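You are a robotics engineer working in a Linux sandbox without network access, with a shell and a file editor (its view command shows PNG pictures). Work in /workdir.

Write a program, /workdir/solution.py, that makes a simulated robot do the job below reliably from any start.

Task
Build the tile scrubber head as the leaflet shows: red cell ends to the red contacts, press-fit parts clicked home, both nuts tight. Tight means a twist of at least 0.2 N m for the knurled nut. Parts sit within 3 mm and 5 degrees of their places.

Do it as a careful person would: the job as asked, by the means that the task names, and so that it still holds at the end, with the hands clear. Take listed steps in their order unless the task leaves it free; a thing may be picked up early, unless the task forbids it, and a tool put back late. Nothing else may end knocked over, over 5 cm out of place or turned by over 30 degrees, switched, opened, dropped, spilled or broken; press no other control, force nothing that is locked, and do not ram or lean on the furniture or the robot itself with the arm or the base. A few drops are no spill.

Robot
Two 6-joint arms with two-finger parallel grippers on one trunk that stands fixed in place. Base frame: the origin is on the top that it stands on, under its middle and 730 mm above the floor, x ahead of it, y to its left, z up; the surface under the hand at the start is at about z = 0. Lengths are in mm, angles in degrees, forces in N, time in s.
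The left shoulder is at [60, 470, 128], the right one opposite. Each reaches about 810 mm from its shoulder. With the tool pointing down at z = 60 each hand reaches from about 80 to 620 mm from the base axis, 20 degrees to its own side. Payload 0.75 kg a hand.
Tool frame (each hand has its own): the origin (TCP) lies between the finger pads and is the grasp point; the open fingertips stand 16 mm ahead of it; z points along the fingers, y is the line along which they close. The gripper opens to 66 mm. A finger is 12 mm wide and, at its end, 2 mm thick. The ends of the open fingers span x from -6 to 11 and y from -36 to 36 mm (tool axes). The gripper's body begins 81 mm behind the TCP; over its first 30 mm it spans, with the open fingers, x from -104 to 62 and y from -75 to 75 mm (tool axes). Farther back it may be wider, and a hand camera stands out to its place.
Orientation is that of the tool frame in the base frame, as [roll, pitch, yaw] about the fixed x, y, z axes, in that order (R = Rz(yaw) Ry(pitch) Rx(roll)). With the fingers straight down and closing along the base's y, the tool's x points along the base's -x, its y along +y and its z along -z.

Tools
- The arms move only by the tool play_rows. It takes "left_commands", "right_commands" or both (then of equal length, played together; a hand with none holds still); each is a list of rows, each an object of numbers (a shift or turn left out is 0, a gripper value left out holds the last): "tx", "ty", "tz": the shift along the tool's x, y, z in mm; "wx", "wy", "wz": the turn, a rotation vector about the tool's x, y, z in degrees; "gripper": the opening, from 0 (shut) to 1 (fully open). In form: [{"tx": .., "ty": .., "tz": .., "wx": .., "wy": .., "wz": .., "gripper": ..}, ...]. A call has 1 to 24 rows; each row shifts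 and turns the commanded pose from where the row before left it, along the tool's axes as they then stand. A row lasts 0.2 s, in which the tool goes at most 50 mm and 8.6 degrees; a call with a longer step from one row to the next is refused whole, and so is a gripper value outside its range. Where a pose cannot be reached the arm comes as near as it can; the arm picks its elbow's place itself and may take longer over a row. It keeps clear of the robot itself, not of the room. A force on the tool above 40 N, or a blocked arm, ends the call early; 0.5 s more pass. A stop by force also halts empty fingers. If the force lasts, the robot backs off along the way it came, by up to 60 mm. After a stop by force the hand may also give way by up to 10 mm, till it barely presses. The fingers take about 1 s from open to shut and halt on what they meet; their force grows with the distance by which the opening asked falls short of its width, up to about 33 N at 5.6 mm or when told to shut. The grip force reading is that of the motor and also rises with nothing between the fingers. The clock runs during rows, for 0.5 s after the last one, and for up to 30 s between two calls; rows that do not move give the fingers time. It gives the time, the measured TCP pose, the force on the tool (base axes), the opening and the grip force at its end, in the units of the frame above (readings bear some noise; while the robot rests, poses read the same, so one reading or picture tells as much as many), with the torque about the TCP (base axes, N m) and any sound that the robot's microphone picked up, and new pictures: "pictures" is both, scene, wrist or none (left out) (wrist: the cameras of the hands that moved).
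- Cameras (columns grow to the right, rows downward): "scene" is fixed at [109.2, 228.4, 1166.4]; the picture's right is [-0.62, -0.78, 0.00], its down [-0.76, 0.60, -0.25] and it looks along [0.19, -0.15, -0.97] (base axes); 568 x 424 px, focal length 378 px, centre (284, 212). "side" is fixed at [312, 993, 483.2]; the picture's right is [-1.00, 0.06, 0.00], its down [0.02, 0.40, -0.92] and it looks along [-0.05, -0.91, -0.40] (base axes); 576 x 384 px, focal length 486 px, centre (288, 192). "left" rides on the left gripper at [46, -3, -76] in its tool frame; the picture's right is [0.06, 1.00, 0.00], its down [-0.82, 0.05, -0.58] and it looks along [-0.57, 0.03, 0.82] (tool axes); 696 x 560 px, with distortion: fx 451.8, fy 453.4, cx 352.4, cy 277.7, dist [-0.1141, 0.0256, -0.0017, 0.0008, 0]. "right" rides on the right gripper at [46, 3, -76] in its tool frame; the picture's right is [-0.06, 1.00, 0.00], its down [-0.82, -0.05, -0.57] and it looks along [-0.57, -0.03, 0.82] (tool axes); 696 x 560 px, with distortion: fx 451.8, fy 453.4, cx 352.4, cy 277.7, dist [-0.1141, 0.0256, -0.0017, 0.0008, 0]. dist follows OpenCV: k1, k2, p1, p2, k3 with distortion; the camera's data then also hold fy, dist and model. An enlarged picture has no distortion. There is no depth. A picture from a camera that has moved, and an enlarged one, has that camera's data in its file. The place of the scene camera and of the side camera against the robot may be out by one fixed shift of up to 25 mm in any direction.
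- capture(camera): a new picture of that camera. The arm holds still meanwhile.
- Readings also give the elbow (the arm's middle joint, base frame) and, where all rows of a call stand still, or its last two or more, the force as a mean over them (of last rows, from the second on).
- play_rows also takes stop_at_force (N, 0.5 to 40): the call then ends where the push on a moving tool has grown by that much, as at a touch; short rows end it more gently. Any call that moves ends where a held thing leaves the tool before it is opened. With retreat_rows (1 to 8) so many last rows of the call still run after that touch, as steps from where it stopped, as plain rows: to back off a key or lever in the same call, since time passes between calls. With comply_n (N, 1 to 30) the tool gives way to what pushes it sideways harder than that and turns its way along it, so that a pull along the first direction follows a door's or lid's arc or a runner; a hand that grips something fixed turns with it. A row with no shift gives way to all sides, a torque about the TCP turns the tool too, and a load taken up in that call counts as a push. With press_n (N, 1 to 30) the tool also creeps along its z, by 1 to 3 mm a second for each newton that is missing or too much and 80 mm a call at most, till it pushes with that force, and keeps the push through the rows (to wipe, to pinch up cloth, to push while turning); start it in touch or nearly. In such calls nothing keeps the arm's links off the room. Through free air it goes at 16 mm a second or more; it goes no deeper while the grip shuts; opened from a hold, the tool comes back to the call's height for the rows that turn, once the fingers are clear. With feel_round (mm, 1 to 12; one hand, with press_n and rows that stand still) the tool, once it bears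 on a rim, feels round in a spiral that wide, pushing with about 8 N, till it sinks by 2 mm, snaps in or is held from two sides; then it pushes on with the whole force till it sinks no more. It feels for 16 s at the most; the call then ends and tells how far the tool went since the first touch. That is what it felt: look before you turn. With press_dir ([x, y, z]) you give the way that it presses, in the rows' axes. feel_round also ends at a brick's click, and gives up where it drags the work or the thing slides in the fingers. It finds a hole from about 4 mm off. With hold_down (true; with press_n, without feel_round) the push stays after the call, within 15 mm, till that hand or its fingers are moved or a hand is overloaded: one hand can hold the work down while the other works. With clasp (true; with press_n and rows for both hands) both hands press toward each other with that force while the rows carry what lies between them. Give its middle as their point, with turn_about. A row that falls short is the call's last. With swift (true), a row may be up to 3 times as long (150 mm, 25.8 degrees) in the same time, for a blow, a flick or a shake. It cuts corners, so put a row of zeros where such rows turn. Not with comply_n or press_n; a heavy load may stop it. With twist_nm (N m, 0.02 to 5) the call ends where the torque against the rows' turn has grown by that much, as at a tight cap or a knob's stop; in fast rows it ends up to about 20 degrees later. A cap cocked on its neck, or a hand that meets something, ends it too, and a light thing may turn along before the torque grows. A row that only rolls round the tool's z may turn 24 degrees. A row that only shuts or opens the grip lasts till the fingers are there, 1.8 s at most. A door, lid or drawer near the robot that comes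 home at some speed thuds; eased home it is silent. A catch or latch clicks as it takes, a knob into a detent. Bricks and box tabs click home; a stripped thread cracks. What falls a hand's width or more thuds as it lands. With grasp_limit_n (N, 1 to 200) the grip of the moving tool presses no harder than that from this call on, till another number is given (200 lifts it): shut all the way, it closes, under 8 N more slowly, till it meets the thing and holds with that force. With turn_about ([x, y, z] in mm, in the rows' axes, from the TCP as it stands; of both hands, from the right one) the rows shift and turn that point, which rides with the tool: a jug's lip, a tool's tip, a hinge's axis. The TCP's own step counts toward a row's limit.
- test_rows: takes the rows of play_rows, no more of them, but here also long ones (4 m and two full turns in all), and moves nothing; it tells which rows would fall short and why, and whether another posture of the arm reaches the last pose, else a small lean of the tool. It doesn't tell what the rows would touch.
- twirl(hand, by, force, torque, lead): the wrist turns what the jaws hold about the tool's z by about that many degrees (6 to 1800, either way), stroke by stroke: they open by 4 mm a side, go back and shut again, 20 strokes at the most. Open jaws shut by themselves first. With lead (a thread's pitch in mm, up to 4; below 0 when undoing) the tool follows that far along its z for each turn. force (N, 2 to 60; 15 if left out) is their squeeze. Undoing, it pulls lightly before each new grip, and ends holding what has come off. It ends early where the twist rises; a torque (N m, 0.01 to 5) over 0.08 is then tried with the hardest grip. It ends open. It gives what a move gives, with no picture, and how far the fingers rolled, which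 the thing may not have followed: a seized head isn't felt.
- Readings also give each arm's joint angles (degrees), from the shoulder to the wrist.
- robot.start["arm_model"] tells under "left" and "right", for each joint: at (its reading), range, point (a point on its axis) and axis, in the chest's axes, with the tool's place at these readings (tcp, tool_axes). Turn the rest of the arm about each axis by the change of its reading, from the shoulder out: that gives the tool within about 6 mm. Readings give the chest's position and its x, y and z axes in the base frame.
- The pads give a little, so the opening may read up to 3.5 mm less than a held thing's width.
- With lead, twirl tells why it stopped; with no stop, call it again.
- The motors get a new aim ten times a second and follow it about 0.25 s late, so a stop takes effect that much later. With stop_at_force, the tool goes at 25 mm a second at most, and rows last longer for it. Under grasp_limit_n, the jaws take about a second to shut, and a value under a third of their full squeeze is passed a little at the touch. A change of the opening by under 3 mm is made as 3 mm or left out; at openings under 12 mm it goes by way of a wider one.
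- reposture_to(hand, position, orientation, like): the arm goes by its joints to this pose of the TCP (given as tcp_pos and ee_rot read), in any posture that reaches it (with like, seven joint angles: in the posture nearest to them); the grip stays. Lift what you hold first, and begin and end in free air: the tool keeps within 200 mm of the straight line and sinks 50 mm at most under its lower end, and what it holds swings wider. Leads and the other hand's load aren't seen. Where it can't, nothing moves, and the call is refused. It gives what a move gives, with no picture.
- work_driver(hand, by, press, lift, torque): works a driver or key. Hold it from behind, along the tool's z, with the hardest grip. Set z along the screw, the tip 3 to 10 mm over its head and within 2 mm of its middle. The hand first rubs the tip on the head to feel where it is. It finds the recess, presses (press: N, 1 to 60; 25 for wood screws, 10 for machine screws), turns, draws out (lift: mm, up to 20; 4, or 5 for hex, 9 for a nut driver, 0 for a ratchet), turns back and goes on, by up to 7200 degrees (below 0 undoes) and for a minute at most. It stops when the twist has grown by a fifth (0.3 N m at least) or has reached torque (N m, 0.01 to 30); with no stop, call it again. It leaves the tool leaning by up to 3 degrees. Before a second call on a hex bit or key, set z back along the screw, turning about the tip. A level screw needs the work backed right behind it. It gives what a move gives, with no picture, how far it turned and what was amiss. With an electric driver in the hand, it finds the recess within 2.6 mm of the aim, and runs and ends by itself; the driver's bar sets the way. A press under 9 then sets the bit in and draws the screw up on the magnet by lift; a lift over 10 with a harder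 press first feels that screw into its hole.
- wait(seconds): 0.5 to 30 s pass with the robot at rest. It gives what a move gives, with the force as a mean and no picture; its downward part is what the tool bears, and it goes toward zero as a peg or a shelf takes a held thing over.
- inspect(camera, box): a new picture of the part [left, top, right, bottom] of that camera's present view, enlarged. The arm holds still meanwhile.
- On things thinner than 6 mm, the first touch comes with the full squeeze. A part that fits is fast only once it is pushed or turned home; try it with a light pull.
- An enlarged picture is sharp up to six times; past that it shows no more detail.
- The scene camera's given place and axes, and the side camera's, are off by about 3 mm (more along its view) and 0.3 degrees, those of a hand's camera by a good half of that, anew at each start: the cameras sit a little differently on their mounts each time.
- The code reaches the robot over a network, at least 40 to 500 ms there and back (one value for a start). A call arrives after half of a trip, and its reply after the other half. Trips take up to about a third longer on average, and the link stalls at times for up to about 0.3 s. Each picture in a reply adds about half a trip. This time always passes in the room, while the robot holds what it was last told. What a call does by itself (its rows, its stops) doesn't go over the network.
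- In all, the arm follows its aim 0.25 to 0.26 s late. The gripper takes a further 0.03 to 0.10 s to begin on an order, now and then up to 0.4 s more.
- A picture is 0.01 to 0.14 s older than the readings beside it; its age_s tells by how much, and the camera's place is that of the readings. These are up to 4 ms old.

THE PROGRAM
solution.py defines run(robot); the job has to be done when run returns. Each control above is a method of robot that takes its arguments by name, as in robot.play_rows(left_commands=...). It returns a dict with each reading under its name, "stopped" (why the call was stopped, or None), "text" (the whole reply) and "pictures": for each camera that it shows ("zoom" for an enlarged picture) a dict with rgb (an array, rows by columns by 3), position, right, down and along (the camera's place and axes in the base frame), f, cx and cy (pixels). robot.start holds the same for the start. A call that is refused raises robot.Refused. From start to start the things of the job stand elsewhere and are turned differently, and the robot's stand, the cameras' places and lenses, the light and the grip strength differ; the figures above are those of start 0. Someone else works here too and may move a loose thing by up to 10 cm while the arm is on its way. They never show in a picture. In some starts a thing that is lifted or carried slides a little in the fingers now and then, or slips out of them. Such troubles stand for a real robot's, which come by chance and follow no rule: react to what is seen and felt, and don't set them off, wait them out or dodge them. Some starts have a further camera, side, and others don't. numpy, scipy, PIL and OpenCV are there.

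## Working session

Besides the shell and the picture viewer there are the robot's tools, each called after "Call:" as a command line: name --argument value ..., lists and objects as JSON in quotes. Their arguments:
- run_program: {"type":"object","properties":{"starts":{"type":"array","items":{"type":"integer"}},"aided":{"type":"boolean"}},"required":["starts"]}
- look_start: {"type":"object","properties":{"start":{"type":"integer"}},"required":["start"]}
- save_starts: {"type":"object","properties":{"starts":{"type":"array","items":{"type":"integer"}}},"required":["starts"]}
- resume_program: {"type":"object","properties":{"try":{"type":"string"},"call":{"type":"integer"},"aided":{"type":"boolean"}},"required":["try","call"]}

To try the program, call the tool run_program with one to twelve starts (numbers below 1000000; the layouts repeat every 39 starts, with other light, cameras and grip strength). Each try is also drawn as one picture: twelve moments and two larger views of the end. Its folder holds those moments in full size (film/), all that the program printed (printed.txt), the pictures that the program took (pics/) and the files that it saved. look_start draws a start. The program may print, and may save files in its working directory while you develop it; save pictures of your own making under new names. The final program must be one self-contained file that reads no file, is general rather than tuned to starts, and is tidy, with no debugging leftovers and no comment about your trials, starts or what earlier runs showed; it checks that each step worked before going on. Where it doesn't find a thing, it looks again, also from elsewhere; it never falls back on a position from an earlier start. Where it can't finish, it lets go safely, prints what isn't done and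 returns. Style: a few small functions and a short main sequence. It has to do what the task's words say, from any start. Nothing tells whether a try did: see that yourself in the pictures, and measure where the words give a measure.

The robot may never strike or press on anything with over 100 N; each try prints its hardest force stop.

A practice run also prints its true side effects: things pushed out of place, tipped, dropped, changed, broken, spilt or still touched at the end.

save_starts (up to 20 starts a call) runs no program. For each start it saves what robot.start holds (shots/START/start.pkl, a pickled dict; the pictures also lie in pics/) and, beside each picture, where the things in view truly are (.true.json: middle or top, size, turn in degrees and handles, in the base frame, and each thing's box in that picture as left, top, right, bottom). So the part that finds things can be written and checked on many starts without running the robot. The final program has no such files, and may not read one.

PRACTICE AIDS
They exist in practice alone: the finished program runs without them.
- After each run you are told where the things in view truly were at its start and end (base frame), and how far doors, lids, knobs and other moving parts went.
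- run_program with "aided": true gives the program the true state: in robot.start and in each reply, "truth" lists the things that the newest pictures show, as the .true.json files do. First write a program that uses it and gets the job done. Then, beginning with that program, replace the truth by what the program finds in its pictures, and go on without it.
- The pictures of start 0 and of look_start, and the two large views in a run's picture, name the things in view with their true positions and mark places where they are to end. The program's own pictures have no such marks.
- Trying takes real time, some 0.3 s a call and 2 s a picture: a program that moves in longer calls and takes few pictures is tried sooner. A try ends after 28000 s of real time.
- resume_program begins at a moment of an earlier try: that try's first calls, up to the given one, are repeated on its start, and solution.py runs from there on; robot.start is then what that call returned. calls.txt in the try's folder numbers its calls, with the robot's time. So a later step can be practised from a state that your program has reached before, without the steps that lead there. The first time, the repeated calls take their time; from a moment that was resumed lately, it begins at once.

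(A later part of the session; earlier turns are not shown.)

View /workdir/tmp/m0.png

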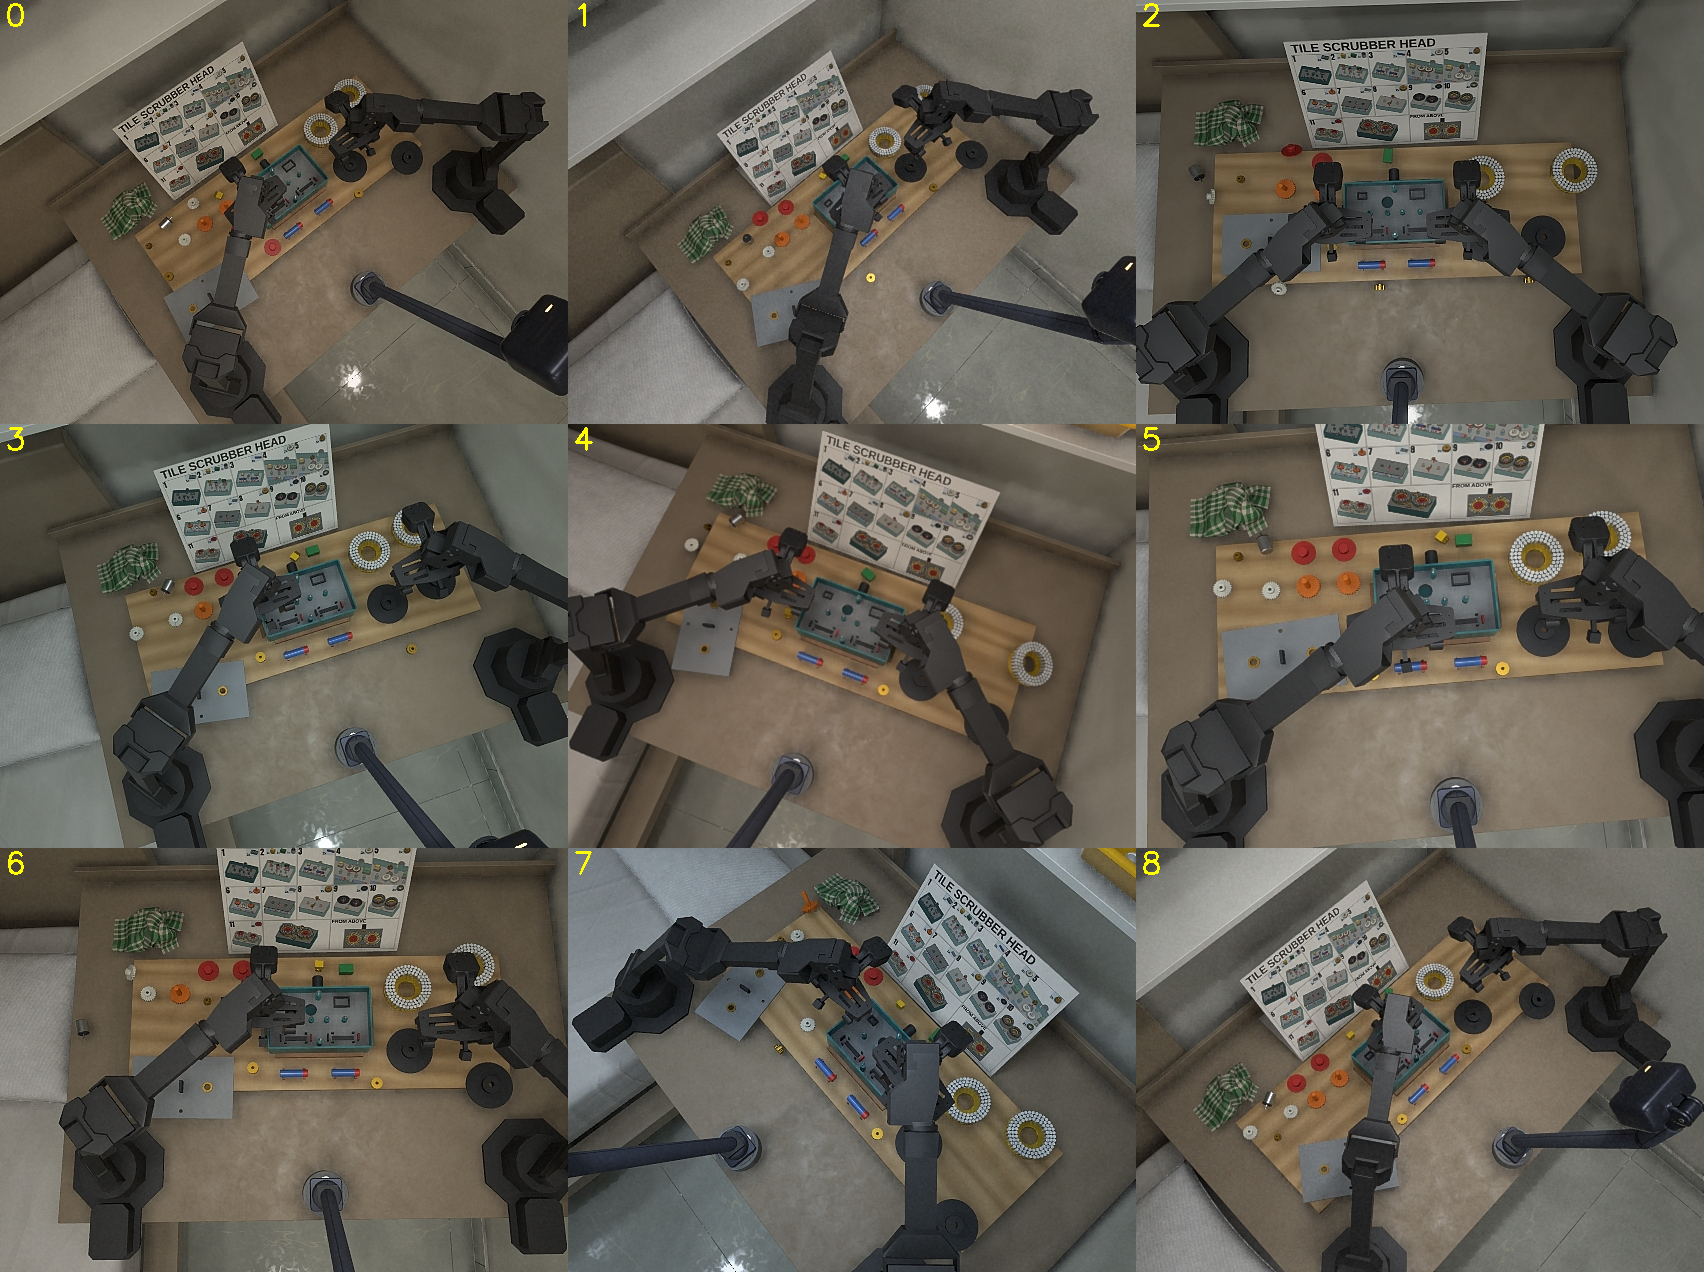

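View /workdir/tmp/m9.png

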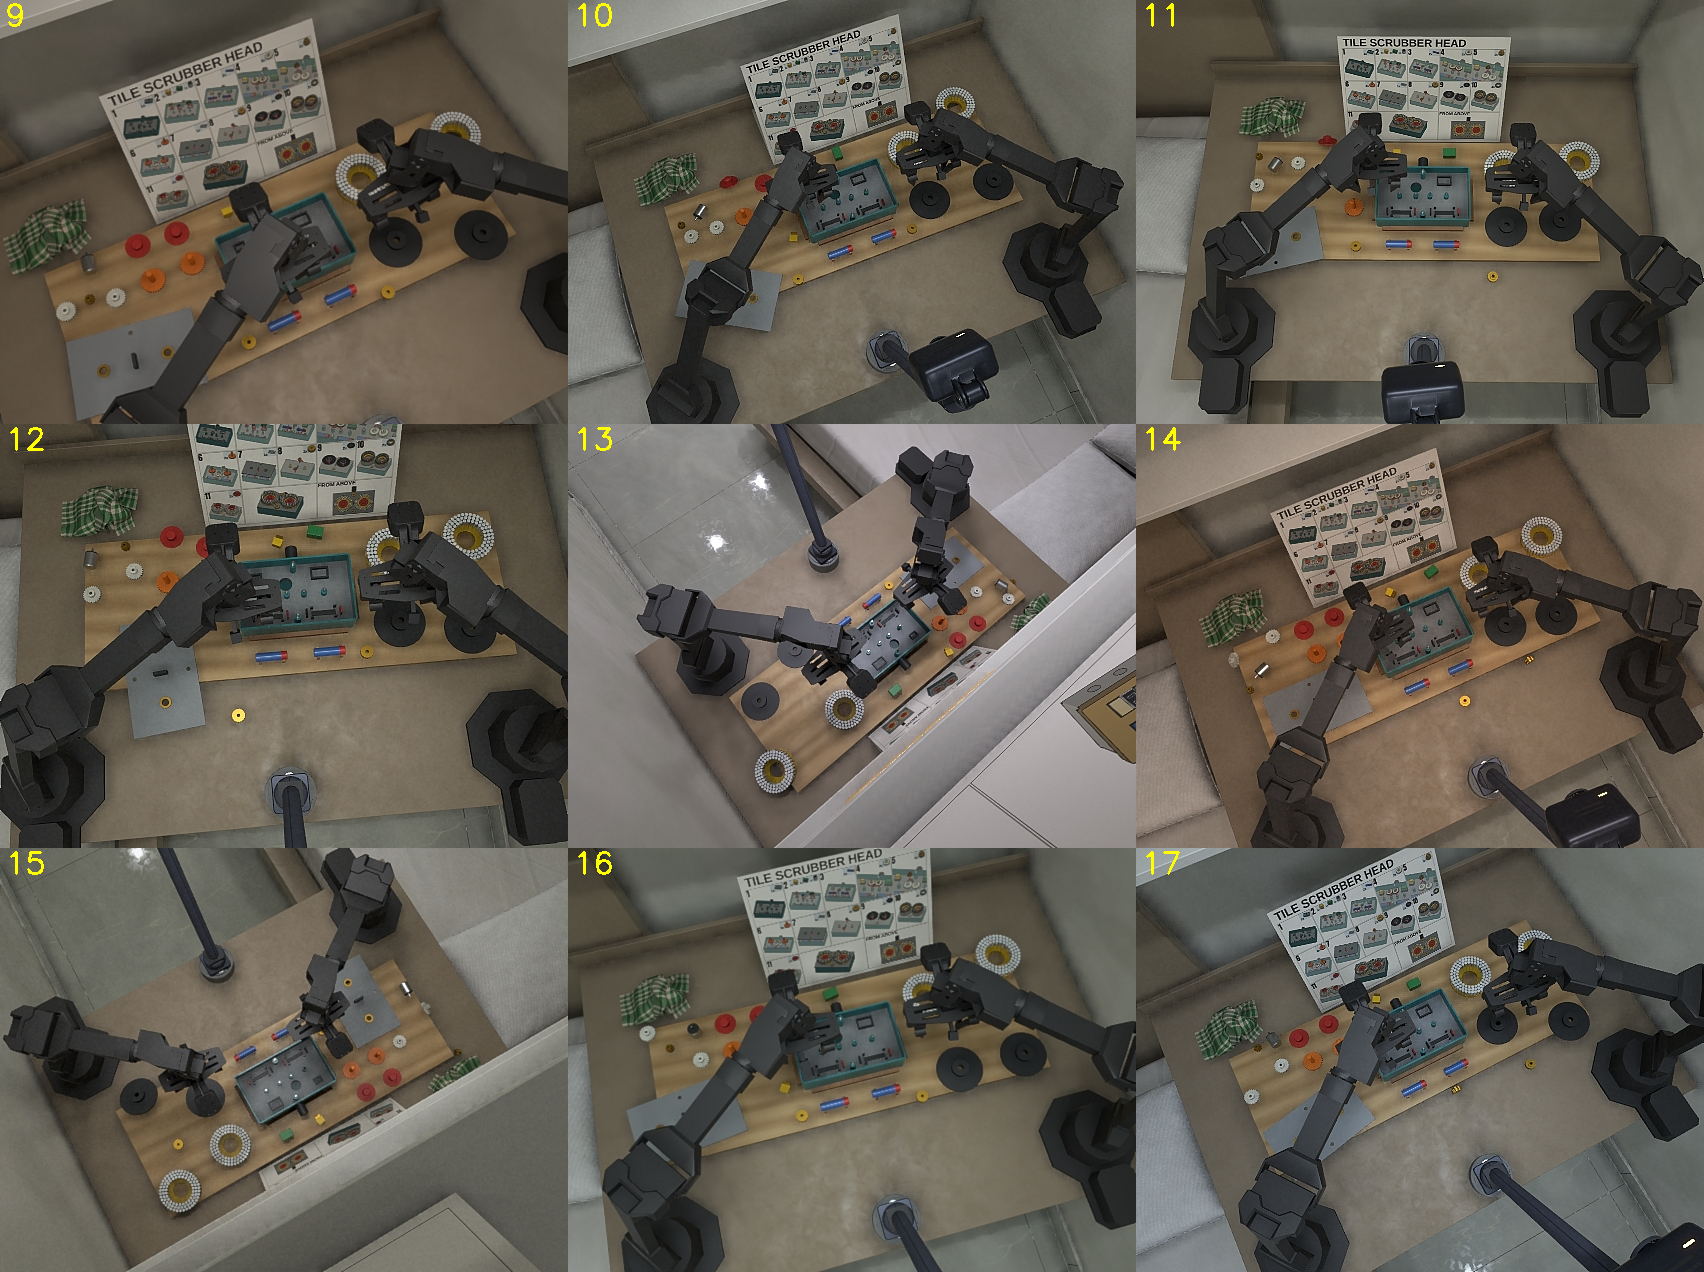

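```bash
cd /workdir; cat > solution.py <<'E'
def run(robot):
    for box in ([145,30,255,100],[215,30,325,100],[260,30,370,100],[150,70,260,150],[215,70,325,150],[260,70,370,150],[140,25,360,155]):
        r=robot.inspect(camera='scene',box=box)
        print(r['text'], {k:(v.shape if k=='rgb' else v) for k,v in r['pictures']['zoom'].items()})
    r=robot.inspect(camera='scene',box=[200,160,330,255])
    print(robot.start.get('truth'))
E
python3 - <<'E'
import json,glob
for s in range(20):
    seen={}
    for f in glob.glob(f'shots/{s}/pics/*.true.json'):
        for t in json.load(open(f))['things']:
            seen[(t['name'],tuple(t['centre']))]=t
    print('---',s,len(seen))
    print('; '.join(f"{t['name']} {[int(x) for x in t['centre']]} y{int(t['yaw'])} t{t['tilt']}" for k,t in sorted(seen.items())))
E
```

```text
--- 0 16
battery cell [272, 65, 30] y-90 t5; brush lock [376, 193, 25] y-137 t0; brush ring [475, -210, 32] y-90 t0; brush ring [513, -366, 32] y145 t0; control module [536, 1, 30] y92 t0; drive gear [458, 180, 42] y-90 t0; drive gear [458, 263, 42] y-90 t0; driving disc [231, -373, 24] y-7 t18; driving disc [325, -210, 25] y-90 t0; fuse [506, 177, 24] y-62 t90; idler gear [455, 340, 25] y-90 t0; idler gear [533, 254, 25] y176 t0; knurled nut [393, 439, 24] y100 t0; motor [531, 352, 31] y-170 t90; pinion [507, 436, 25] y-136 t0; sole plate [266, 377, 29] y83 t0
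--- 1 16
battery cell [272, 15, 30] y-90 t5; brush lock [532, 135, 25] y-90 t0; brush ring [475, -260, 32] y-90 t0; brush ring [499, -502, 30] y129 t17; control module [525, -115, 30] y-90 t0; drive gear [458, 130, 42] y-90 t0; drive gear [458, 213, 42] y-90 t0; driving disc [242, -448, 25] y111 t0; driving disc [352, -261, 25] y-179 t0; fuse [531, -27, 24] y-163 t90; idler gear [430, 388, 25] y51 t0; idler gear [455, 269, 25] y-91 t0; knurled nut [182, 96, 7] y-171 t180; motor [525, 290, 40] y-90 t0; pinion [514, 380, 25] y48 t0; sole plate [266, 326, 29] y60 t0
--- 2 16
battery cell [272, 65, 30] y-90 t4; brush lock [532, 185, 25] y-90 t0; brush ring [475, -210, 32] y-90 t0; brush ring [486, -438, 32] y-35 t0; control module [540, 19, 30] y-8 t0; drive gear [458, 180, 42] y-90 t0; drive gear [468, 276, 42] y83 t0; driving disc [325, -355, 25] y-90 t0; driving disc [325, -210, 25] y-90 t0; fuse [321, 162, 24] y-49 t90; idler gear [223, 292, 17] y156 t39; idler gear [456, 463, 19] y-105 t56; knurled nut [220, 48, 12] y89 t90; motor [514, 498, 14] y120 t90; pinion [496, 387, 25] y20 t0; sole plate [335, 310, 29] y-90 t0
--- 3 16
battery cell [272, 65, 30] y-90 t5; brush lock [532, 185, 25] y-90 t0; brush ring [475, -210, 32] y-90 t0; brush ring [507, -349, 32] y-113 t0; control module [525, -65, 30] y-90 t0; drive gear [458, 180, 42] y-90 t0; drive gear [458, 263, 42] y-90 t0; driving disc [325, -210, 25] y-90 t0; driving disc [348, -357, 25] y0 t0; fuse [529, -18, 24] y-144 t90; idler gear [450, 447, 25] y-136 t0; idler gear [455, 340, 25] y-90 t0; knurled nut [289, 156, 24] y56 t0; motor [544, 339, 31] y155 t90; pinion [547, 378, 25] y5 t0; sole plate [247, 332, 29] y-100 t0
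--- 4 16
battery cell [272, 65, 30] y-90 t5; brush lock [532, 185, 25] y-90 t0; brush ring [458, -453, 30] y36 t17; brush ring [475, -210, 32] y-90 t0; control module [533, 8, 30] y-113 t0; drive gear [458, 180, 42] y-90 t0; drive gear [458, 263, 42] y-90 t0; driving disc [277, -396, 25] y-54 t0; driving disc [325, -210, 25] y-90 t0; fuse [363, 163, 24] y101 t90; idler gear [450, 485, 8] y40 t180; idler gear [455, 340, 25] y-90 t0; knurled nut [299, 169, 24] y-89 t0; motor [549, 398, 31] y-117 t90; pinion [516, 472, 8] y-173 t104; sole plate [259, 338, 29] y-166 t0
--- 5 16
battery cell [272, 65, 30] y-90 t5; brush lock [532, 185, 25] y-90 t0; brush ring [475, -210, 32] y-90 t0; brush ring [506, -353, 32] y-3 t0; control module [525, -65, 30] y-90 t0; drive gear [458, 180, 42] y-90 t0; drive gear [458, 263, 42] y-90 t0; driving disc [307, -396, 25] y-139 t0; driving disc [325, -210, 25] y-90 t0; fuse [538, -23, 24] y137 t90; idler gear [455, 340, 25] y-90 t0; idler gear [468, 440, 25] y-152 t0; knurled nut [265, 142, 24] y-90 t0; motor [557, 349, 31] y107 t90; pinion [534, 406, 25] y-36 t0; sole plate [313, 320, 29] y94 t0
--- 6 16
battery cell [272, 65, 30] y-90 t5; brush lock [532, 185, 25] y-90 t0; brush ring [475, -210, 32] y-90 t0; brush ring [528, -365, 32] y62 t0; control module [525, -65, 30] y-90 t0; drive gear [458, 180, 42] y-90 t0; drive gear [473, 338, 42] y-78 t0; driving disc [240, -391, 25] y47 t0; driving disc [325, -210, 25] y-90 t0; fuse [538, -1, 24] y85 t90; idler gear [474, 414, 25] y25 t0; idler gear [532, 465, 18] y-114 t47; knurled nut [287, 161, 24] y99 t0; motor [389, 571, 14] y104 t90; pinion [453, 271, 25] y139 t0; sole plate [245, 327, 29] y89 t0
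--- 7 16
battery cell [272, 15, 30] y-90 t5; brush lock [532, 135, 25] y-90 t0; brush ring [475, -260, 32] y-90 t0; brush ring [530, -413, 32] y77 t0; control module [535, -96, 30] y-173 t0; drive gear [455, 145, 42] y72 t0; drive gear [543, 425, 34] y-171 t34; driving disc [261, -440, 25] y-22 t0; driving disc [325, -260, 25] y-90 t0; fuse [525, 25, 30] y-90 t0; idler gear [315, 138, 25] y15 t0; idler gear [455, 358, 25] y-90 t0; knurled nut [222, 137, 13] y-90 t90; motor [499, 281, 31] y-126 t90; pinion [413, 376, 25] y-13 t0; sole plate [253, 317, 29] y-164 t0
--- 8 16
battery cell [272, 65, 30] y-90 t5; brush lock [532, 185, 25] y-90 t0; brush ring [429, -455, 29] y-84 t16; brush ring [475, -210, 32] y-90 t0; control module [540, -88, 30] y-49 t0; drive gear [458, 180, 42] y-90 t0; drive gear [458, 263, 42] y-90 t0; driving disc [226, -377, 23] y-74 t16; driving disc [325, -210, 25] y-90 t0; fuse [525, 75, 30] y-90 t0; idler gear [481, 333, 25] y37 t0; idler gear [514, 443, 25] y161 t0; knurled nut [255, 144, 24] y-104 t0; motor [543, 355, 31] y-152 t90; pinion [453, 402, 25] y-33 t0; sole plate [269, 325, 29] y54 t0
--- 9 16
battery cell [272, 65, 30] y-90 t5; brush lock [532, 185, 25] y-90 t0; brush ring [475, -210, 32] y-90 t0; brush ring [481, -443, 32] y61 t0; control module [538, 15, 30] y-39 t0; drive gear [458, 180, 42] y-90 t0; drive gear [458, 263, 42] y-90 t0; driving disc [264, -376, 25] y-16 t0; driving disc [325, -210, 25] y-90 t0; fuse [525, 75, 30] y-90 t0; idler gear [455, 340, 25] y-90 t0; idler gear [470, 435, 25] y156 t0; knurled nut [265, 142, 24] y-90 t0; motor [543, 365, 31] y-7 t90; pinion [474, 387, 25] y-15 t0; sole plate [323, 346, 29] y-99 t0
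--- 10 16
battery cell [272, 15, 30] y-90 t5; brush lock [532, 135, 25] y-90 t0; brush ring [475, -260, 32] y-90 t0; brush ring [556, -440, 32] y-171 t0; control module [537, -78, 30] y-2 t0; drive gear [458, 130, 42] y-90 t0; drive gear [458, 213, 42] y-90 t0; driving disc [311, -442, 25] y-31 t0; driving disc [325, -260, 25] y-90 t0; fuse [356, 112, 24] y-112 t90; idler gear [455, 290, 25] y-90 t0; idler gear [455, 358, 25] y-90 t0; knurled nut [245, 139, 24] y-39 t0; motor [505, 320, 31] y141 t90; pinion [495, 374, 25] y176 t0; sole plate [272, 312, 29] y59 t0
--- 11 16
battery cell [272, 65, 30] y-90 t5; brush lock [496, 172, 25] y94 t0; brush ring [475, -210, 32] y-90 t0; brush ring [502, -406, 32] y-91 t0; control module [525, -65, 30] y-90 t0; drive gear [374, 184, 42] y129 t0; drive gear [458, 263, 42] y-90 t0; driving disc [325, -210, 25] y-90 t0; driving disc [340, -350, 25] y-117 t0; fuse [525, 75, 30] y-90 t0; idler gear [433, 442, 25] y-135 t0; idler gear [498, 339, 25] y23 t0; knurled nut [267, 174, 24] y-106 t0; motor [494, 395, 31] y-115 t90; pinion [517, 446, 25] y-24 t0; sole plate [278, 387, 29] y104 t0
--- 12 16
battery cell [272, 15, 30] y-90 t5; brush lock [532, 135, 25] y-90 t0; brush ring [475, -260, 32] y-90 t0; brush ring [495, -428, 32] y157 t0; control module [539, -102, 30] y-106 t0; drive gear [457, 224, 42] y-91 t0; drive gear [458, 130, 42] y-90 t0; driving disc [298, -406, 25] y127 t0; driving disc [325, -260, 25] y-90 t0; fuse [529, -20, 24] y-113 t90; idler gear [443, 387, 25] y77 t0; idler gear [488, 296, 25] y-153 t0; knurled nut [160, 92, 7] y97 t0; motor [524, 386, 31] y-14 t90; pinion [548, 314, 25] y115 t0; sole plate [257, 244, 29] y6 t0
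--- 13 16
battery cell [222, 15, 30] y-90 t4; brush lock [482, 135, 25] y-90 t0; brush ring [425, -260, 32] y-90 t0; brush ring [433, -504, 30] y73 t17; control module [475, -115, 30] y-90 t0; drive gear [408, 130, 42] y-90 t0; drive gear [408, 213, 42] y-90 t0; driving disc [195, -261, 25] y18 t0; driving disc [252, -430, 25] y-31 t0; fuse [489, 86, 24] y75 t90; idler gear [405, 290, 25] y-90 t0; idler gear [486, 350, 25] y102 t0; knurled nut [215, 92, 24] y-90 t0; motor [435, 362, 31] y135 t90; pinion [453, 414, 8] y-142 t0; sole plate [285, 260, 29] y-90 t0
--- 14 16
battery cell [272, 65, 30] y-90 t5; brush lock [532, 185, 25] y-90 t0; brush ring [475, -210, 32] y-90 t0; brush ring [508, -409, 32] y-76 t0; control module [538, -96, 30] y-76 t0; drive gear [458, 180, 42] y-90 t0; drive gear [458, 263, 42] y-90 t0; driving disc [297, -345, 25] y81 t0; driving disc [325, -210, 25] y-90 t0; fuse [530, 24, 24] y132 t90; idler gear [533, 465, 17] y-145 t45; idler gear [547, 349, 25] y112 t0; knurled nut [193, -30, 7] y176 t180; motor [469, 406, 31] y-158 t90; pinion [439, 450, 25] y-89 t0; sole plate [335, 310, 29] y-90 t0
--- 15 16
battery cell [272, 65, 30] y-90 t5; brush lock [532, 185, 25] y-90 t0; brush ring [475, -210, 32] y-90 t0; brush ring [514, -383, 32] y-54 t0; control module [525, -65, 30] y-90 t0; drive gear [458, 180, 42] y-90 t0; drive gear [458, 263, 42] y-90 t0; driving disc [229, -370, 24] y-52 t17; driving disc [325, -210, 25] y-90 t0; fuse [533, 34, 24] y100 t90; idler gear [409, 463, 19] y-13 t56; idler gear [455, 340, 25] y-90 t0; knurled nut [320, 164, 24] y-151 t0; motor [338, 435, 31] y-85 t90; pinion [561, 473, 8] y-18 t90; sole plate [295, 301, 29] y179 t0
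--- 16 16
battery cell [272, 65, 30] y-90 t5; brush lock [532, 185, 25] y-90 t0; brush ring [475, -210, 32] y-90 t0; brush ring [532, -414, 32] y-140 t0; control module [537, 9, 30] y100 t0; drive gear [457, 196, 42] y-6 t0; drive gear [458, 263, 42] y-90 t0; driving disc [279, -392, 25] y-2 t0; driving disc [282, -236, 25] y-140 t0; fuse [341, 163, 24] y-122 t90; idler gear [455, 340, 25] y-90 t0; idler gear [553, 452, 25] y-89 t0; knurled nut [265, 142, 24] y-90 t0; motor [525, 340, 40] y-90 t0; pinion [502, 406, 25] y-69 t0; sole plate [323, 395, 29] y97 t0
--- 17 16
battery cell [272, 65, 30] y-90 t5; brush lock [532, 185, 25] y-90 t0; brush ring [463, -406, 32] y113 t0; brush ring [475, -210, 32] y-90 t0; control module [525, -65, 30] y-90 t0; drive gear [458, 180, 42] y-90 t0; drive gear [458, 263, 42] y-90 t0; driving disc [246, -385, 25] y174 t0; driving disc [325, -210, 25] y-90 t0; fuse [538, 41, 24] y-121 t90; idler gear [443, 436, 25] y-174 t0; idler gear [483, 338, 25] y-155 t0; knurled nut [224, -31, 12] y94 t90; motor [557, 329, 31] y35 t90; pinion [556, 375, 25] y-124 t0; sole plate [298, 317, 29] y-79 t0
--- 18 16
battery cell [272, 65, 30] y-90 t5; brush lock [532, 185, 25] y-90 t0; brush ring [475, -210, 32] y-90 t0; brush ring [501, -391, 32] y-54 t0; control module [525, -65, 30] y-90 t0; drive gear [458, 263, 42] y-90 t0; drive gear [460, 190, 42] y-163 t0; driving disc [317, -376, 25] y-106 t0; driving disc [339, -227, 25] y7 t0; fuse [529, 36, 24] y-145 t90; idler gear [455, 408, 25] y-90 t0; idler gear [495, 463, 18] y-65 t55; knurled nut [265, 142, 24] y-90 t0; motor [554, 357, 31] y-11 t90; pinion [543, 432, 25] y-69 t0; sole plate [274, 363, 29] y44 t0
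--- 19 16
battery cell [272, 65, 30] y-90 t5; brush lock [532, 185, 25] y-90 t0; brush ring [475, -210, 32] y-90 t0; brush ring [571, -360, 30] y-144 t18; control module [525, -65, 30] y-90 t0; drive gear [458, 180, 42] y-90 t0; drive gear [458, 263, 42] y-90 t0; driving disc [304, -356, 25] y147 t0; driving disc [325, -210, 25] y-90 t0; fuse [530, 115, 24] y-80 t90; idler gear [455, 408, 25] y-90 t0; idler gear [548, 464, 18] y-64 t52; knurled nut [542, 19, 24] y-27 t0; motor [462, 323, 31] y143 t90; pinion [498, 425, 25] y-2 t0; sole plate [254, 245, 29] y1 t0
```

Call:
run_program --starts '[2]' --aided true

```text
start 2: the program ran to its end; ended at 2 s after 8 calls; force stops 0; side effects: none; picture: runs/003_start2/film.png
truly, at the start (base frame, mm): sole plate middle [335.0, 310.0, 29.0], turned -90.0 degrees; idler gear middle [223.0, 292.0, 17.0], turned 156.0 degrees; drive gear middle [458.0, 180.0, 42.0], turned -90.0 degrees; driving disc middle [325.0, -210.0, 25.0], turned -90.0 degrees; brush ring middle [475.0, -210.0, 32.0], turned -90.0 degrees; idler gear middle [456.0, 463.0, 19.0], turned -105.0 degrees; drive gear middle [468.0, 276.0, 42.0], turned 83.0 degrees; driving disc middle [325.0, -355.0, 25.0], turned -90.0 degrees; brush ring middle [486.0, -438.0, 32.0], turned -35.0 degrees; motor middle [514.0, 498.0, 14.0], turned 120.0 degrees; pinion middle [496.0, 387.0, 25.0], turned 20.0 degrees; control module middle [540.0, 19.0, 30.0], turned -8.0 degrees; fuse middle [321.0, 162.0, 24.0], turned -49.0 degrees; battery cell middle [272.0, 65.0, 30.0], turned -90.0 degrees; knurled nut middle [220.0, 48.0, 12.0], turned 89.0 degrees; brush lock middle [532.0, 185.0, 25.0], turned -90.0 degrees
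truly, at the end (base frame, mm): sole plate middle [335.0, 310.0, 29.0], turned -90.0 degrees; idler gear middle [223.0, 292.0, 17.0], turned 156.0 degrees; drive gear middle [458.0, 180.0, 42.0], turned -90.0 degrees; driving disc middle [325.0, -210.0, 25.0], turned -90.0 degrees; brush ring middle [475.0, -210.0, 32.0], turned -90.0 degrees; idler gear middle [456.0, 463.0, 19.0], turned -105.0 degrees; drive gear middle [468.0, 276.0, 42.0], turned 83.0 degrees; driving disc middle [325.0, -355.0, 25.0], turned -90.0 degrees; brush ring middle [486.0, -438.0, 32.0], turned -35.0 degrees; motor middle [514.0, 498.0, 14.0], turned 120.0 degrees; pinion middle [496.0, 387.0, 25.0], turned 20.0 degrees; control module middle [540.0, 19.0, 30.0], turned -8.0 degrees; fuse middle [321.0, 162.0, 24.0], turned -49.0 degrees; battery cell middle [272.0, 65.0, 30.0], turned -90.0 degrees; knurled nut middle [220.0, 48.0, 12.0], turned 89.0 degrees; brush lock middle [532.0, 185.0, 25.0], turned -90.0 degrees
times; it has an f, cx and cy of its own {'position': array([ 227.6,  -45.6, 1205.2]), 'right': array([-0.0403, -0.9992,  0.    ]), 'down': array([-0.9893,  0.0399, -0.1406]), 'along': array([ 0.1405, -0.0057, -0.9901]), 'f': 1228.2, 'cx': 371.8, 'cy': 527.0, 'age_s': 0.119, 'rgb': (424, 568, 3)}
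[{'name': 'sole plate', 'centre': [335.0, 310.0, 29.0], 'size': [240.0, 146.0, 23.0], 'yaw': -90.0, 'tilt': 0, 'foot_top_z': [17.0, 40.0]}, {'name': 'idler gear', 'centre': [223.0, 292.0, 17.0], 'size': [35.0, 35.0, 15.0], 'yaw': 156.0, 'tilt': 39, 'foot_top_z': [-3.0, 37.0]}, {'name': 'drive gear', 'centre': [458.0, 180.0, 42.0], 'size': [47.0, 47.0, 50.0], 'yaw': -90.0, 'tilt': 0, 'foot_top_z': [17.0, 67.0]}, {'name': 'driving disc', 'centre': [325.0, -210.0, 25.0], 'size': [109.0, 109.0, 16.0], 'yaw': -90.0, 'tilt': 0, 'foot_top_z': [17.0, 33.0]}, {'name': 'brush ring', 'centre': [475.0, -210.0, 32.0], 'size': [109.0, 109.0, 29.0], 'yaw': -90.0, 'tilt': 0, 'foot_top_z': [17.0, 46.0]}, {'name': 'idler gear', 'centre': [456.0, 463.0, 19.0], 'size': [35.0, 35.0, 15.0], 'yaw': -105.0, 'tilt': 56, 'foot_top_z': [-2.0, 40.0]}, {'name': 'drive gear', 'centre': [468.0, 276.0, 42.0], 'size': [47.0, 47.0, 50.0], 'yaw': 83.0, 'tilt': 0, 'foot_top_z': [17.0, 67.0]}, {'name': 'driving disc', 'centre': [325.0, -355.0, 25.0], 'size': [109.0, 109.0, 16.0], 'yaw': -90.0, 'tilt': 0, 'foot_top_z': [17.0, 33.0]}, {'name': 'brush ring', 'centre': [486.0, -438.0, 32.0], 'size': [109.0, 109.0, 29.0], 'yaw': -35.0, 'tilt': 0, 'foot_top_z': [17.0, 46.0]}, {'name': 'motor', 'centre': [514.0, 498.0, 14.0], 'size': [28.0, 28.0, 45.0], 'yaw': 120.0, 'tilt': 90, 'foot_top_z': [-6.0, 33.0]}, {'name': 'pinion', 'centre': [496.0, 387.0, 25.0], 'size': [17.0, 17.0, 16.0], 'yaw': 20.0, 'tilt': 0, 'foot_top_z': [17.0, 33.0]}, {'name': 'control module', 'centre': [540.0, 19.0, 30.0], 'size': [34.0, 22.0, 26.0], 'yaw': -8.0, 'tilt': 0, 'foot_top_z': [17.0, 43.0]}, {'name': 'fuse', 'centre': [321.0, 162.0, 24.0], 'size': [20.0, 14.0, 26.0], 'yaw': -49.0, 'tilt': 90, 'foot_top_z': [17.0, 31.0]}, {'name': 'battery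 cell', 'centre': [272.0, 65.0, 30.0], 'size': [65.0, 18.0, 18.0], 'yaw': -90.0, 'tilt': 4, 'foot_top_z': [20.0, 40.0]}, {'name': 'knurled nut', 'centre': [220.0, 48.0, 12.0], 'size': [26.0, 26.0, 14.0], 'yaw': 89.0, 'tilt': 90, 'foot_top_z': [-3.0, 28.0]}, {'name': 'brush lock', 'centre': [532.0, 185.0, 25.0], 'size': [52.0, 52.0, 16.0], 'yaw': -90.0, 'tilt': 0, 'foot_top_z': [17.0, 33.0]}]
```

```bash
cd /workdir; ls runs/003_start2 runs/003_start2/pics; head -c 1500 runs/003_start2/printed.txt; cat runs/003_start2/calls.txt; python3 - <<'E'
import cv2,numpy as np,glob
fs=sorted(glob.glob('runs/003_start2/pics/*zoom*.png'))
ims=[cv2.imread(f) for f in fs]
print([i.shape for i in ims])
ims=[cv2.resize(i,(568,424)) for i in ims]
cv2.imwrite('tmp/a.png',np.vstack([np.hstack(ims[:3]),np.hstack(ims[3:6])]))
E
```

```text
runs/003_start2:
calls.txt
film
film.png
pics
printed.txt
solution.py

runs/003_start2/pics:
000_left.json
000_left.png
000_right.json
000_right.png
000_scene.json
000_scene.png
000_side.json
000_side.png
001_zoom.json
001_zoom.png
002_zoom.json
002_zoom.png
003_zoom.json
003_zoom.png
004_zoom.json
004_zoom.png
005_zoom.json
005_zoom.png
006_zoom.json
006_zoom.png
007_zoom.json
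007_zoom.png
008_zoom.json
008_zoom.png
5.16 times; it has an f, cx and cy of its own {'position': array([ 227.6,  -45.6, 1205.2]), 'right': array([-0.0403, -0.9992,  0.    ]), 'down': array([-0.9893,  0.0399, -0.1406]), 'along': array([ 0.1405, -0.0057, -0.9901]), 'f': 2456.4, 'cx': 717.7, 'cy': 971.1, 'age_s': 0.127, 'rgb': (424, 568, 3)}
5.16 times; it has an f, cx and cy of its own {'position': array([ 227.6,  -45.6, 1205.2]), 'right': array([-0.0403, -0.9992,  0.    ]), 'down': array([-0.9893,  0.0399, -0.1406]), 'along': array([ 0.1405, -0.0057, -0.9901]), 'f': 2456.4, 'cx': 356.3, 'cy': 971.1, 'age_s': 0.133, 'rgb': (424, 568, 3)}
5.16 times; it has an f, cx and cy of its own {'position': array([ 227.6,  -45.6, 1205.2]), 'right': array([-0.0403, -0.9992,  0.    ]), 'down': array([-0.9893,  0.0399, -0.1406]), 'along': array([ 0.1405, -0.0057, -0.9901]), 'f': 2456.4, 'cx': 123.9, 'cy': 971.1, 'age_s': 0.129, 'rgb': (424, 568, 3)}
5.16 times; it has an f, cx and cy of its own {'position': array([ 227.6,  -45.6, 1205.2]), 'right': array([-0.0403, -0.9992,  0.    ]), 'down': array([-0.9893,  0.0399, -0.1406]), 'along': array([ 0.1405, -0.0057, -0.9901]), 'f': 2456.4, 'cx': 691.9, 'cy': 738.7, 'age_s': 0.135, 'rgb': (424, 568, 3)}
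5.16 times; it has an f, cx and cy of its own {'position': array([ 227.6,  -45.6, 1205.2]), 'right': array([-0.0403, -0.9992,  0.    ]), 'down': array([-0.9893,  0.0399, -0.1406]), 'along': array([ 0.1405, -0.0057, -0.9901]), 'f': 2456.4, 'cx': 356.3, 'cy': 738.7, 'age_s': 0.131, 'rgb': 1 0.1 s inspect
2 0.3 s inspect
3 0.6 s inspect
4 0.8 s inspect
5 1.1 s inspect
6 1.3 s inspect
7 1.5 s inspect
8 1.8 s inspect
[(424, 568, 3), (424, 568, 3), (424, 568, 3), (424, 568, 3), (424, 568, 3), (424, 568, 3), (424, 568, 3), (424, 568, 3)]
```

View /workdir/tmp/a.png

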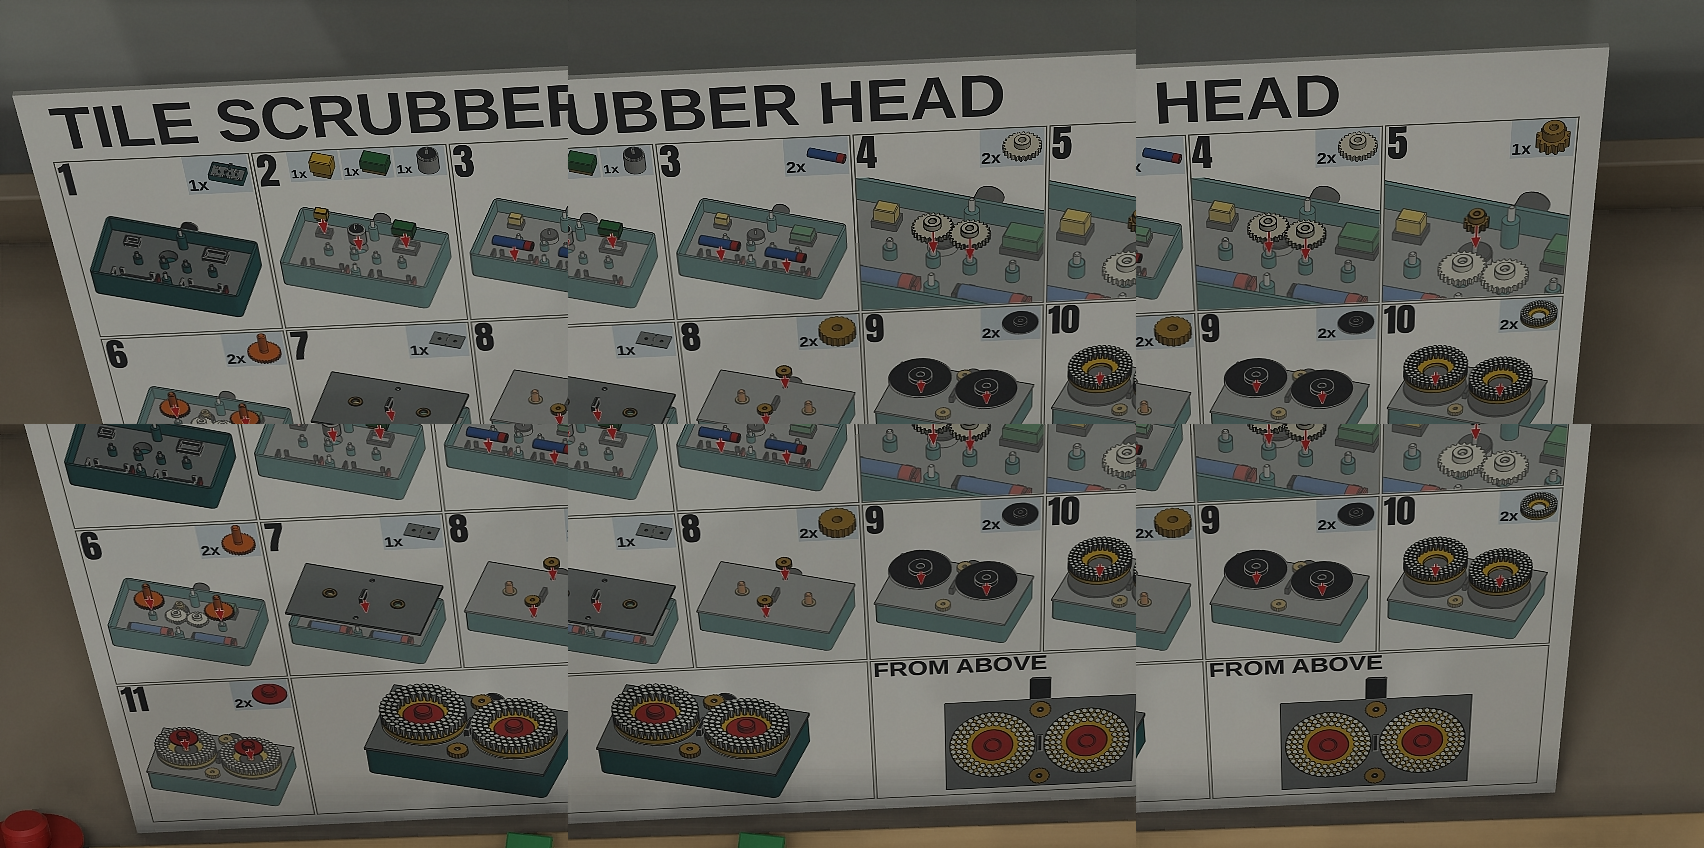

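View /workdir/runs/003_start2/pics/008_zoom.png

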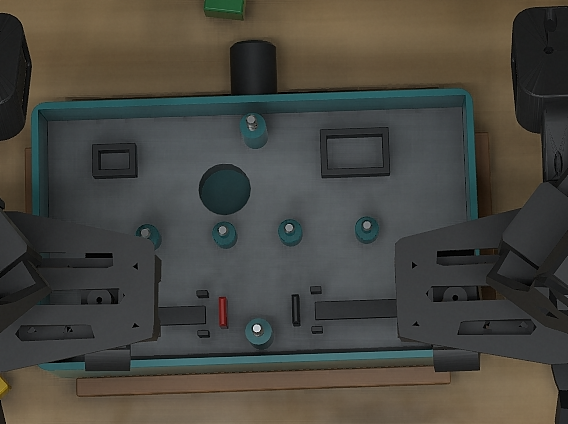

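View /workdir/runs/003_start2/film.png

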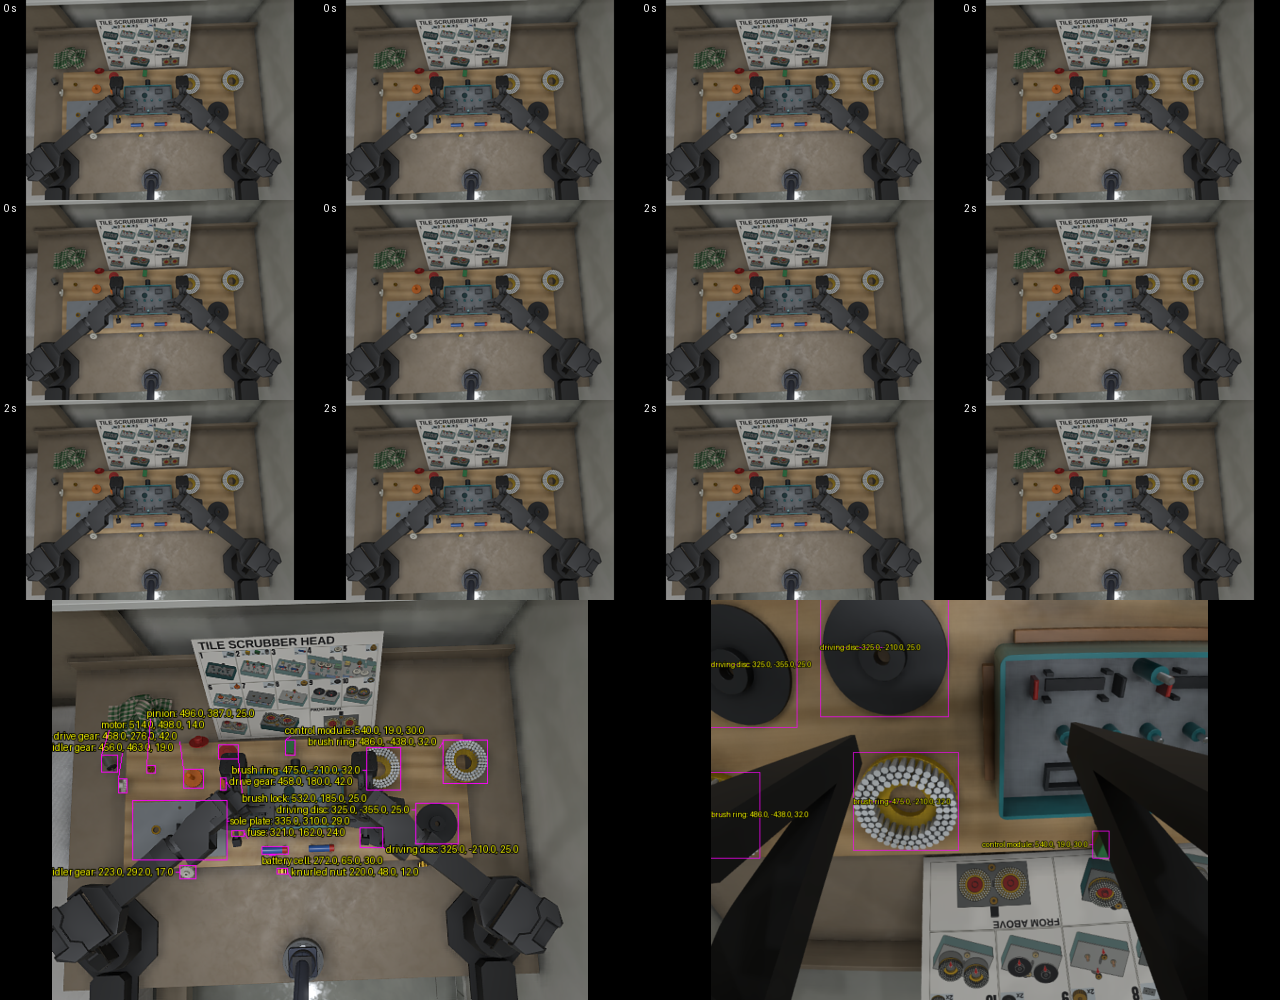

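```bash
cd /workdir; mkdir -p dev; cat > dev/base0.py <<'E'
import numpy as np, pickle, cv2, math
from scipy.spatial.transform import Rotation as Rot
np.set_printoptions(precision=2,suppress=True,linewidth=200)
LOG=[]
def pose(r,h):
    T=np.eye(4); T[:3,:3]=Rot.from_euler('xyz',r[h+'_ee_rot'],degrees=True).as_matrix(); T[:3,3]=r[h+'_tcp_pos']; return T
def mk(p,yaw=0,pitch=0,roll=0):
    T=np.eye(4); T[:3,:3]=Rot.from_euler('z',yaw,degrees=True).as_matrix()@np.diag([-1,1,-1.])@Rot.from_euler('yx',[pitch,roll],degrees=True).as_matrix(); T[:3,3]=p; return T
def rows_between(A,B,step=40,ang=8,nmin=1):
    rv=Rot.from_matrix(A[:3,:3].T@B[:3,:3]).as_rotvec(degrees=True)
    d=B[:3,3]-A[:3,3]
    n=max(nmin,int(np.ceil(max(np.linalg.norm(d)/step,np.linalg.norm(rv)/ang))))
    rows=[];R=A[:3,:3]
    for i in range(n):
        t=R.T@d/n; w=rv/n
        rows.append(dict(tx=t[0],ty=t[1],tz=t[2],wx=w[0],wy=w[1],wz=w[2])); R=R@Rot.from_rotvec(w,degrees=True).as_matrix()
    return rows
class Arm:
    def __init__(s,robot,h):
        s.robot=robot;s.h=h;s.r=robot.start;s.cmd=pose(s.r,h)
    def play(s,rows,**k):
        s.r=s.robot.play_rows(**{s.h+'_commands':rows},**k); LOG.append((s.h,s.cmd.copy(),{a:b for a,b in s.r.items()})); return s.r
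    def go(s,T,pictures='none',gripper=None,step=40,still=0,**k):
        rows=rows_between(s.cmd,T,step)+[{} for _ in range(still)]; s.cmd=T.copy()
        if gripper is not None: rows[0]['gripper']=gripper
        while len(rows)>24: s.play(rows[:24]); rows=rows[24:]
        if pictures!='none': k['pictures']=pictures
        return s.play(rows,**k)
    def show(s,tag=''):
        M=pose(s.r,s.h); e=M[:3,3]-s.cmd[:3,3]; w=Rot.from_matrix(M[:3,:3]@s.cmd[:3,:3].T).as_rotvec(degrees=True)
        print(tag,s.h,'t%.1f'%s.r['time'],'cmd',s.cmd[:3,3],'err',e,w,'F',s.r[s.h+'_contact_force'],'w',s.r[s.h+'_gripper_width'],s.r['stopped'])
def dump(name='log.pkl'):
    pickle.dump(LOG,open(name,'wb'))
E
cat dev/base0.py > solution.py; cat >> solution.py <<'E'
def run(robot):
    L=Arm(robot,'left');R=Arm(robot,'right')
    print([m for m in dir(robot) if not m.startswith('_')])
    L.play([{}]);L.show('zero');print(L.r['text'])
    L.play([{}]);L.show('zero')
    R.go(mk([250,-330,260]));R.show()
    L.go(mk([400,0,200]),'wrist');L.show()
    for i in range(3): L.play([{}]);L.show('zero')
    L.go(mk([400,0,130]),'wrist');L.show()
    for ax in range(3):
        for sgn in (1,1,1,1,1,1,-1,-1,-1,-1,-1,-1):
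            T=L.cmd.copy();T[ax,3]+=sgn*1.0;L.go(T);L.show('step%d'%ax)
    for p,yaw,pit in [([400,50,110],0,0),([400,-50,110],0,0),([370,0,110],0,0),([430,0,110],0,0),([400,0,110],-45,0),([400,0,110],-90,0),([400,0,110],-135,0),([400,0,150],-90,20),([400,0,150],0,20),([400,0,150],0,-20),([400,0,150],45,0),([400,0,150],90,0)]:
        L.go(mk(p,yaw,pit),'wrist',still=2);L.show()
    L.go(mk([250,330,260]));L.show()
    LOG.append(('scene',None,robot.capture(camera='scene')))
    for p,yaw,pit in [([400,0,200],0,0),([400,0,130],0,0),([400,50,110],0,0),([400,-50,110],0,0),([370,0,110],0,0),([430,0,110],0,0),([400,0,110],45,0),([400,0,110],90,0),([400,0,110],135,0),([400,0,150],90,20),([400,0,150],0,20),([400,0,150],0,-20),([400,0,150],-45,0),([400,0,150],-90,0)]:
        R.go(mk(p,yaw,pit),'wrist',still=2);R.show()
    dump()
E
```

```text
(no output)
```

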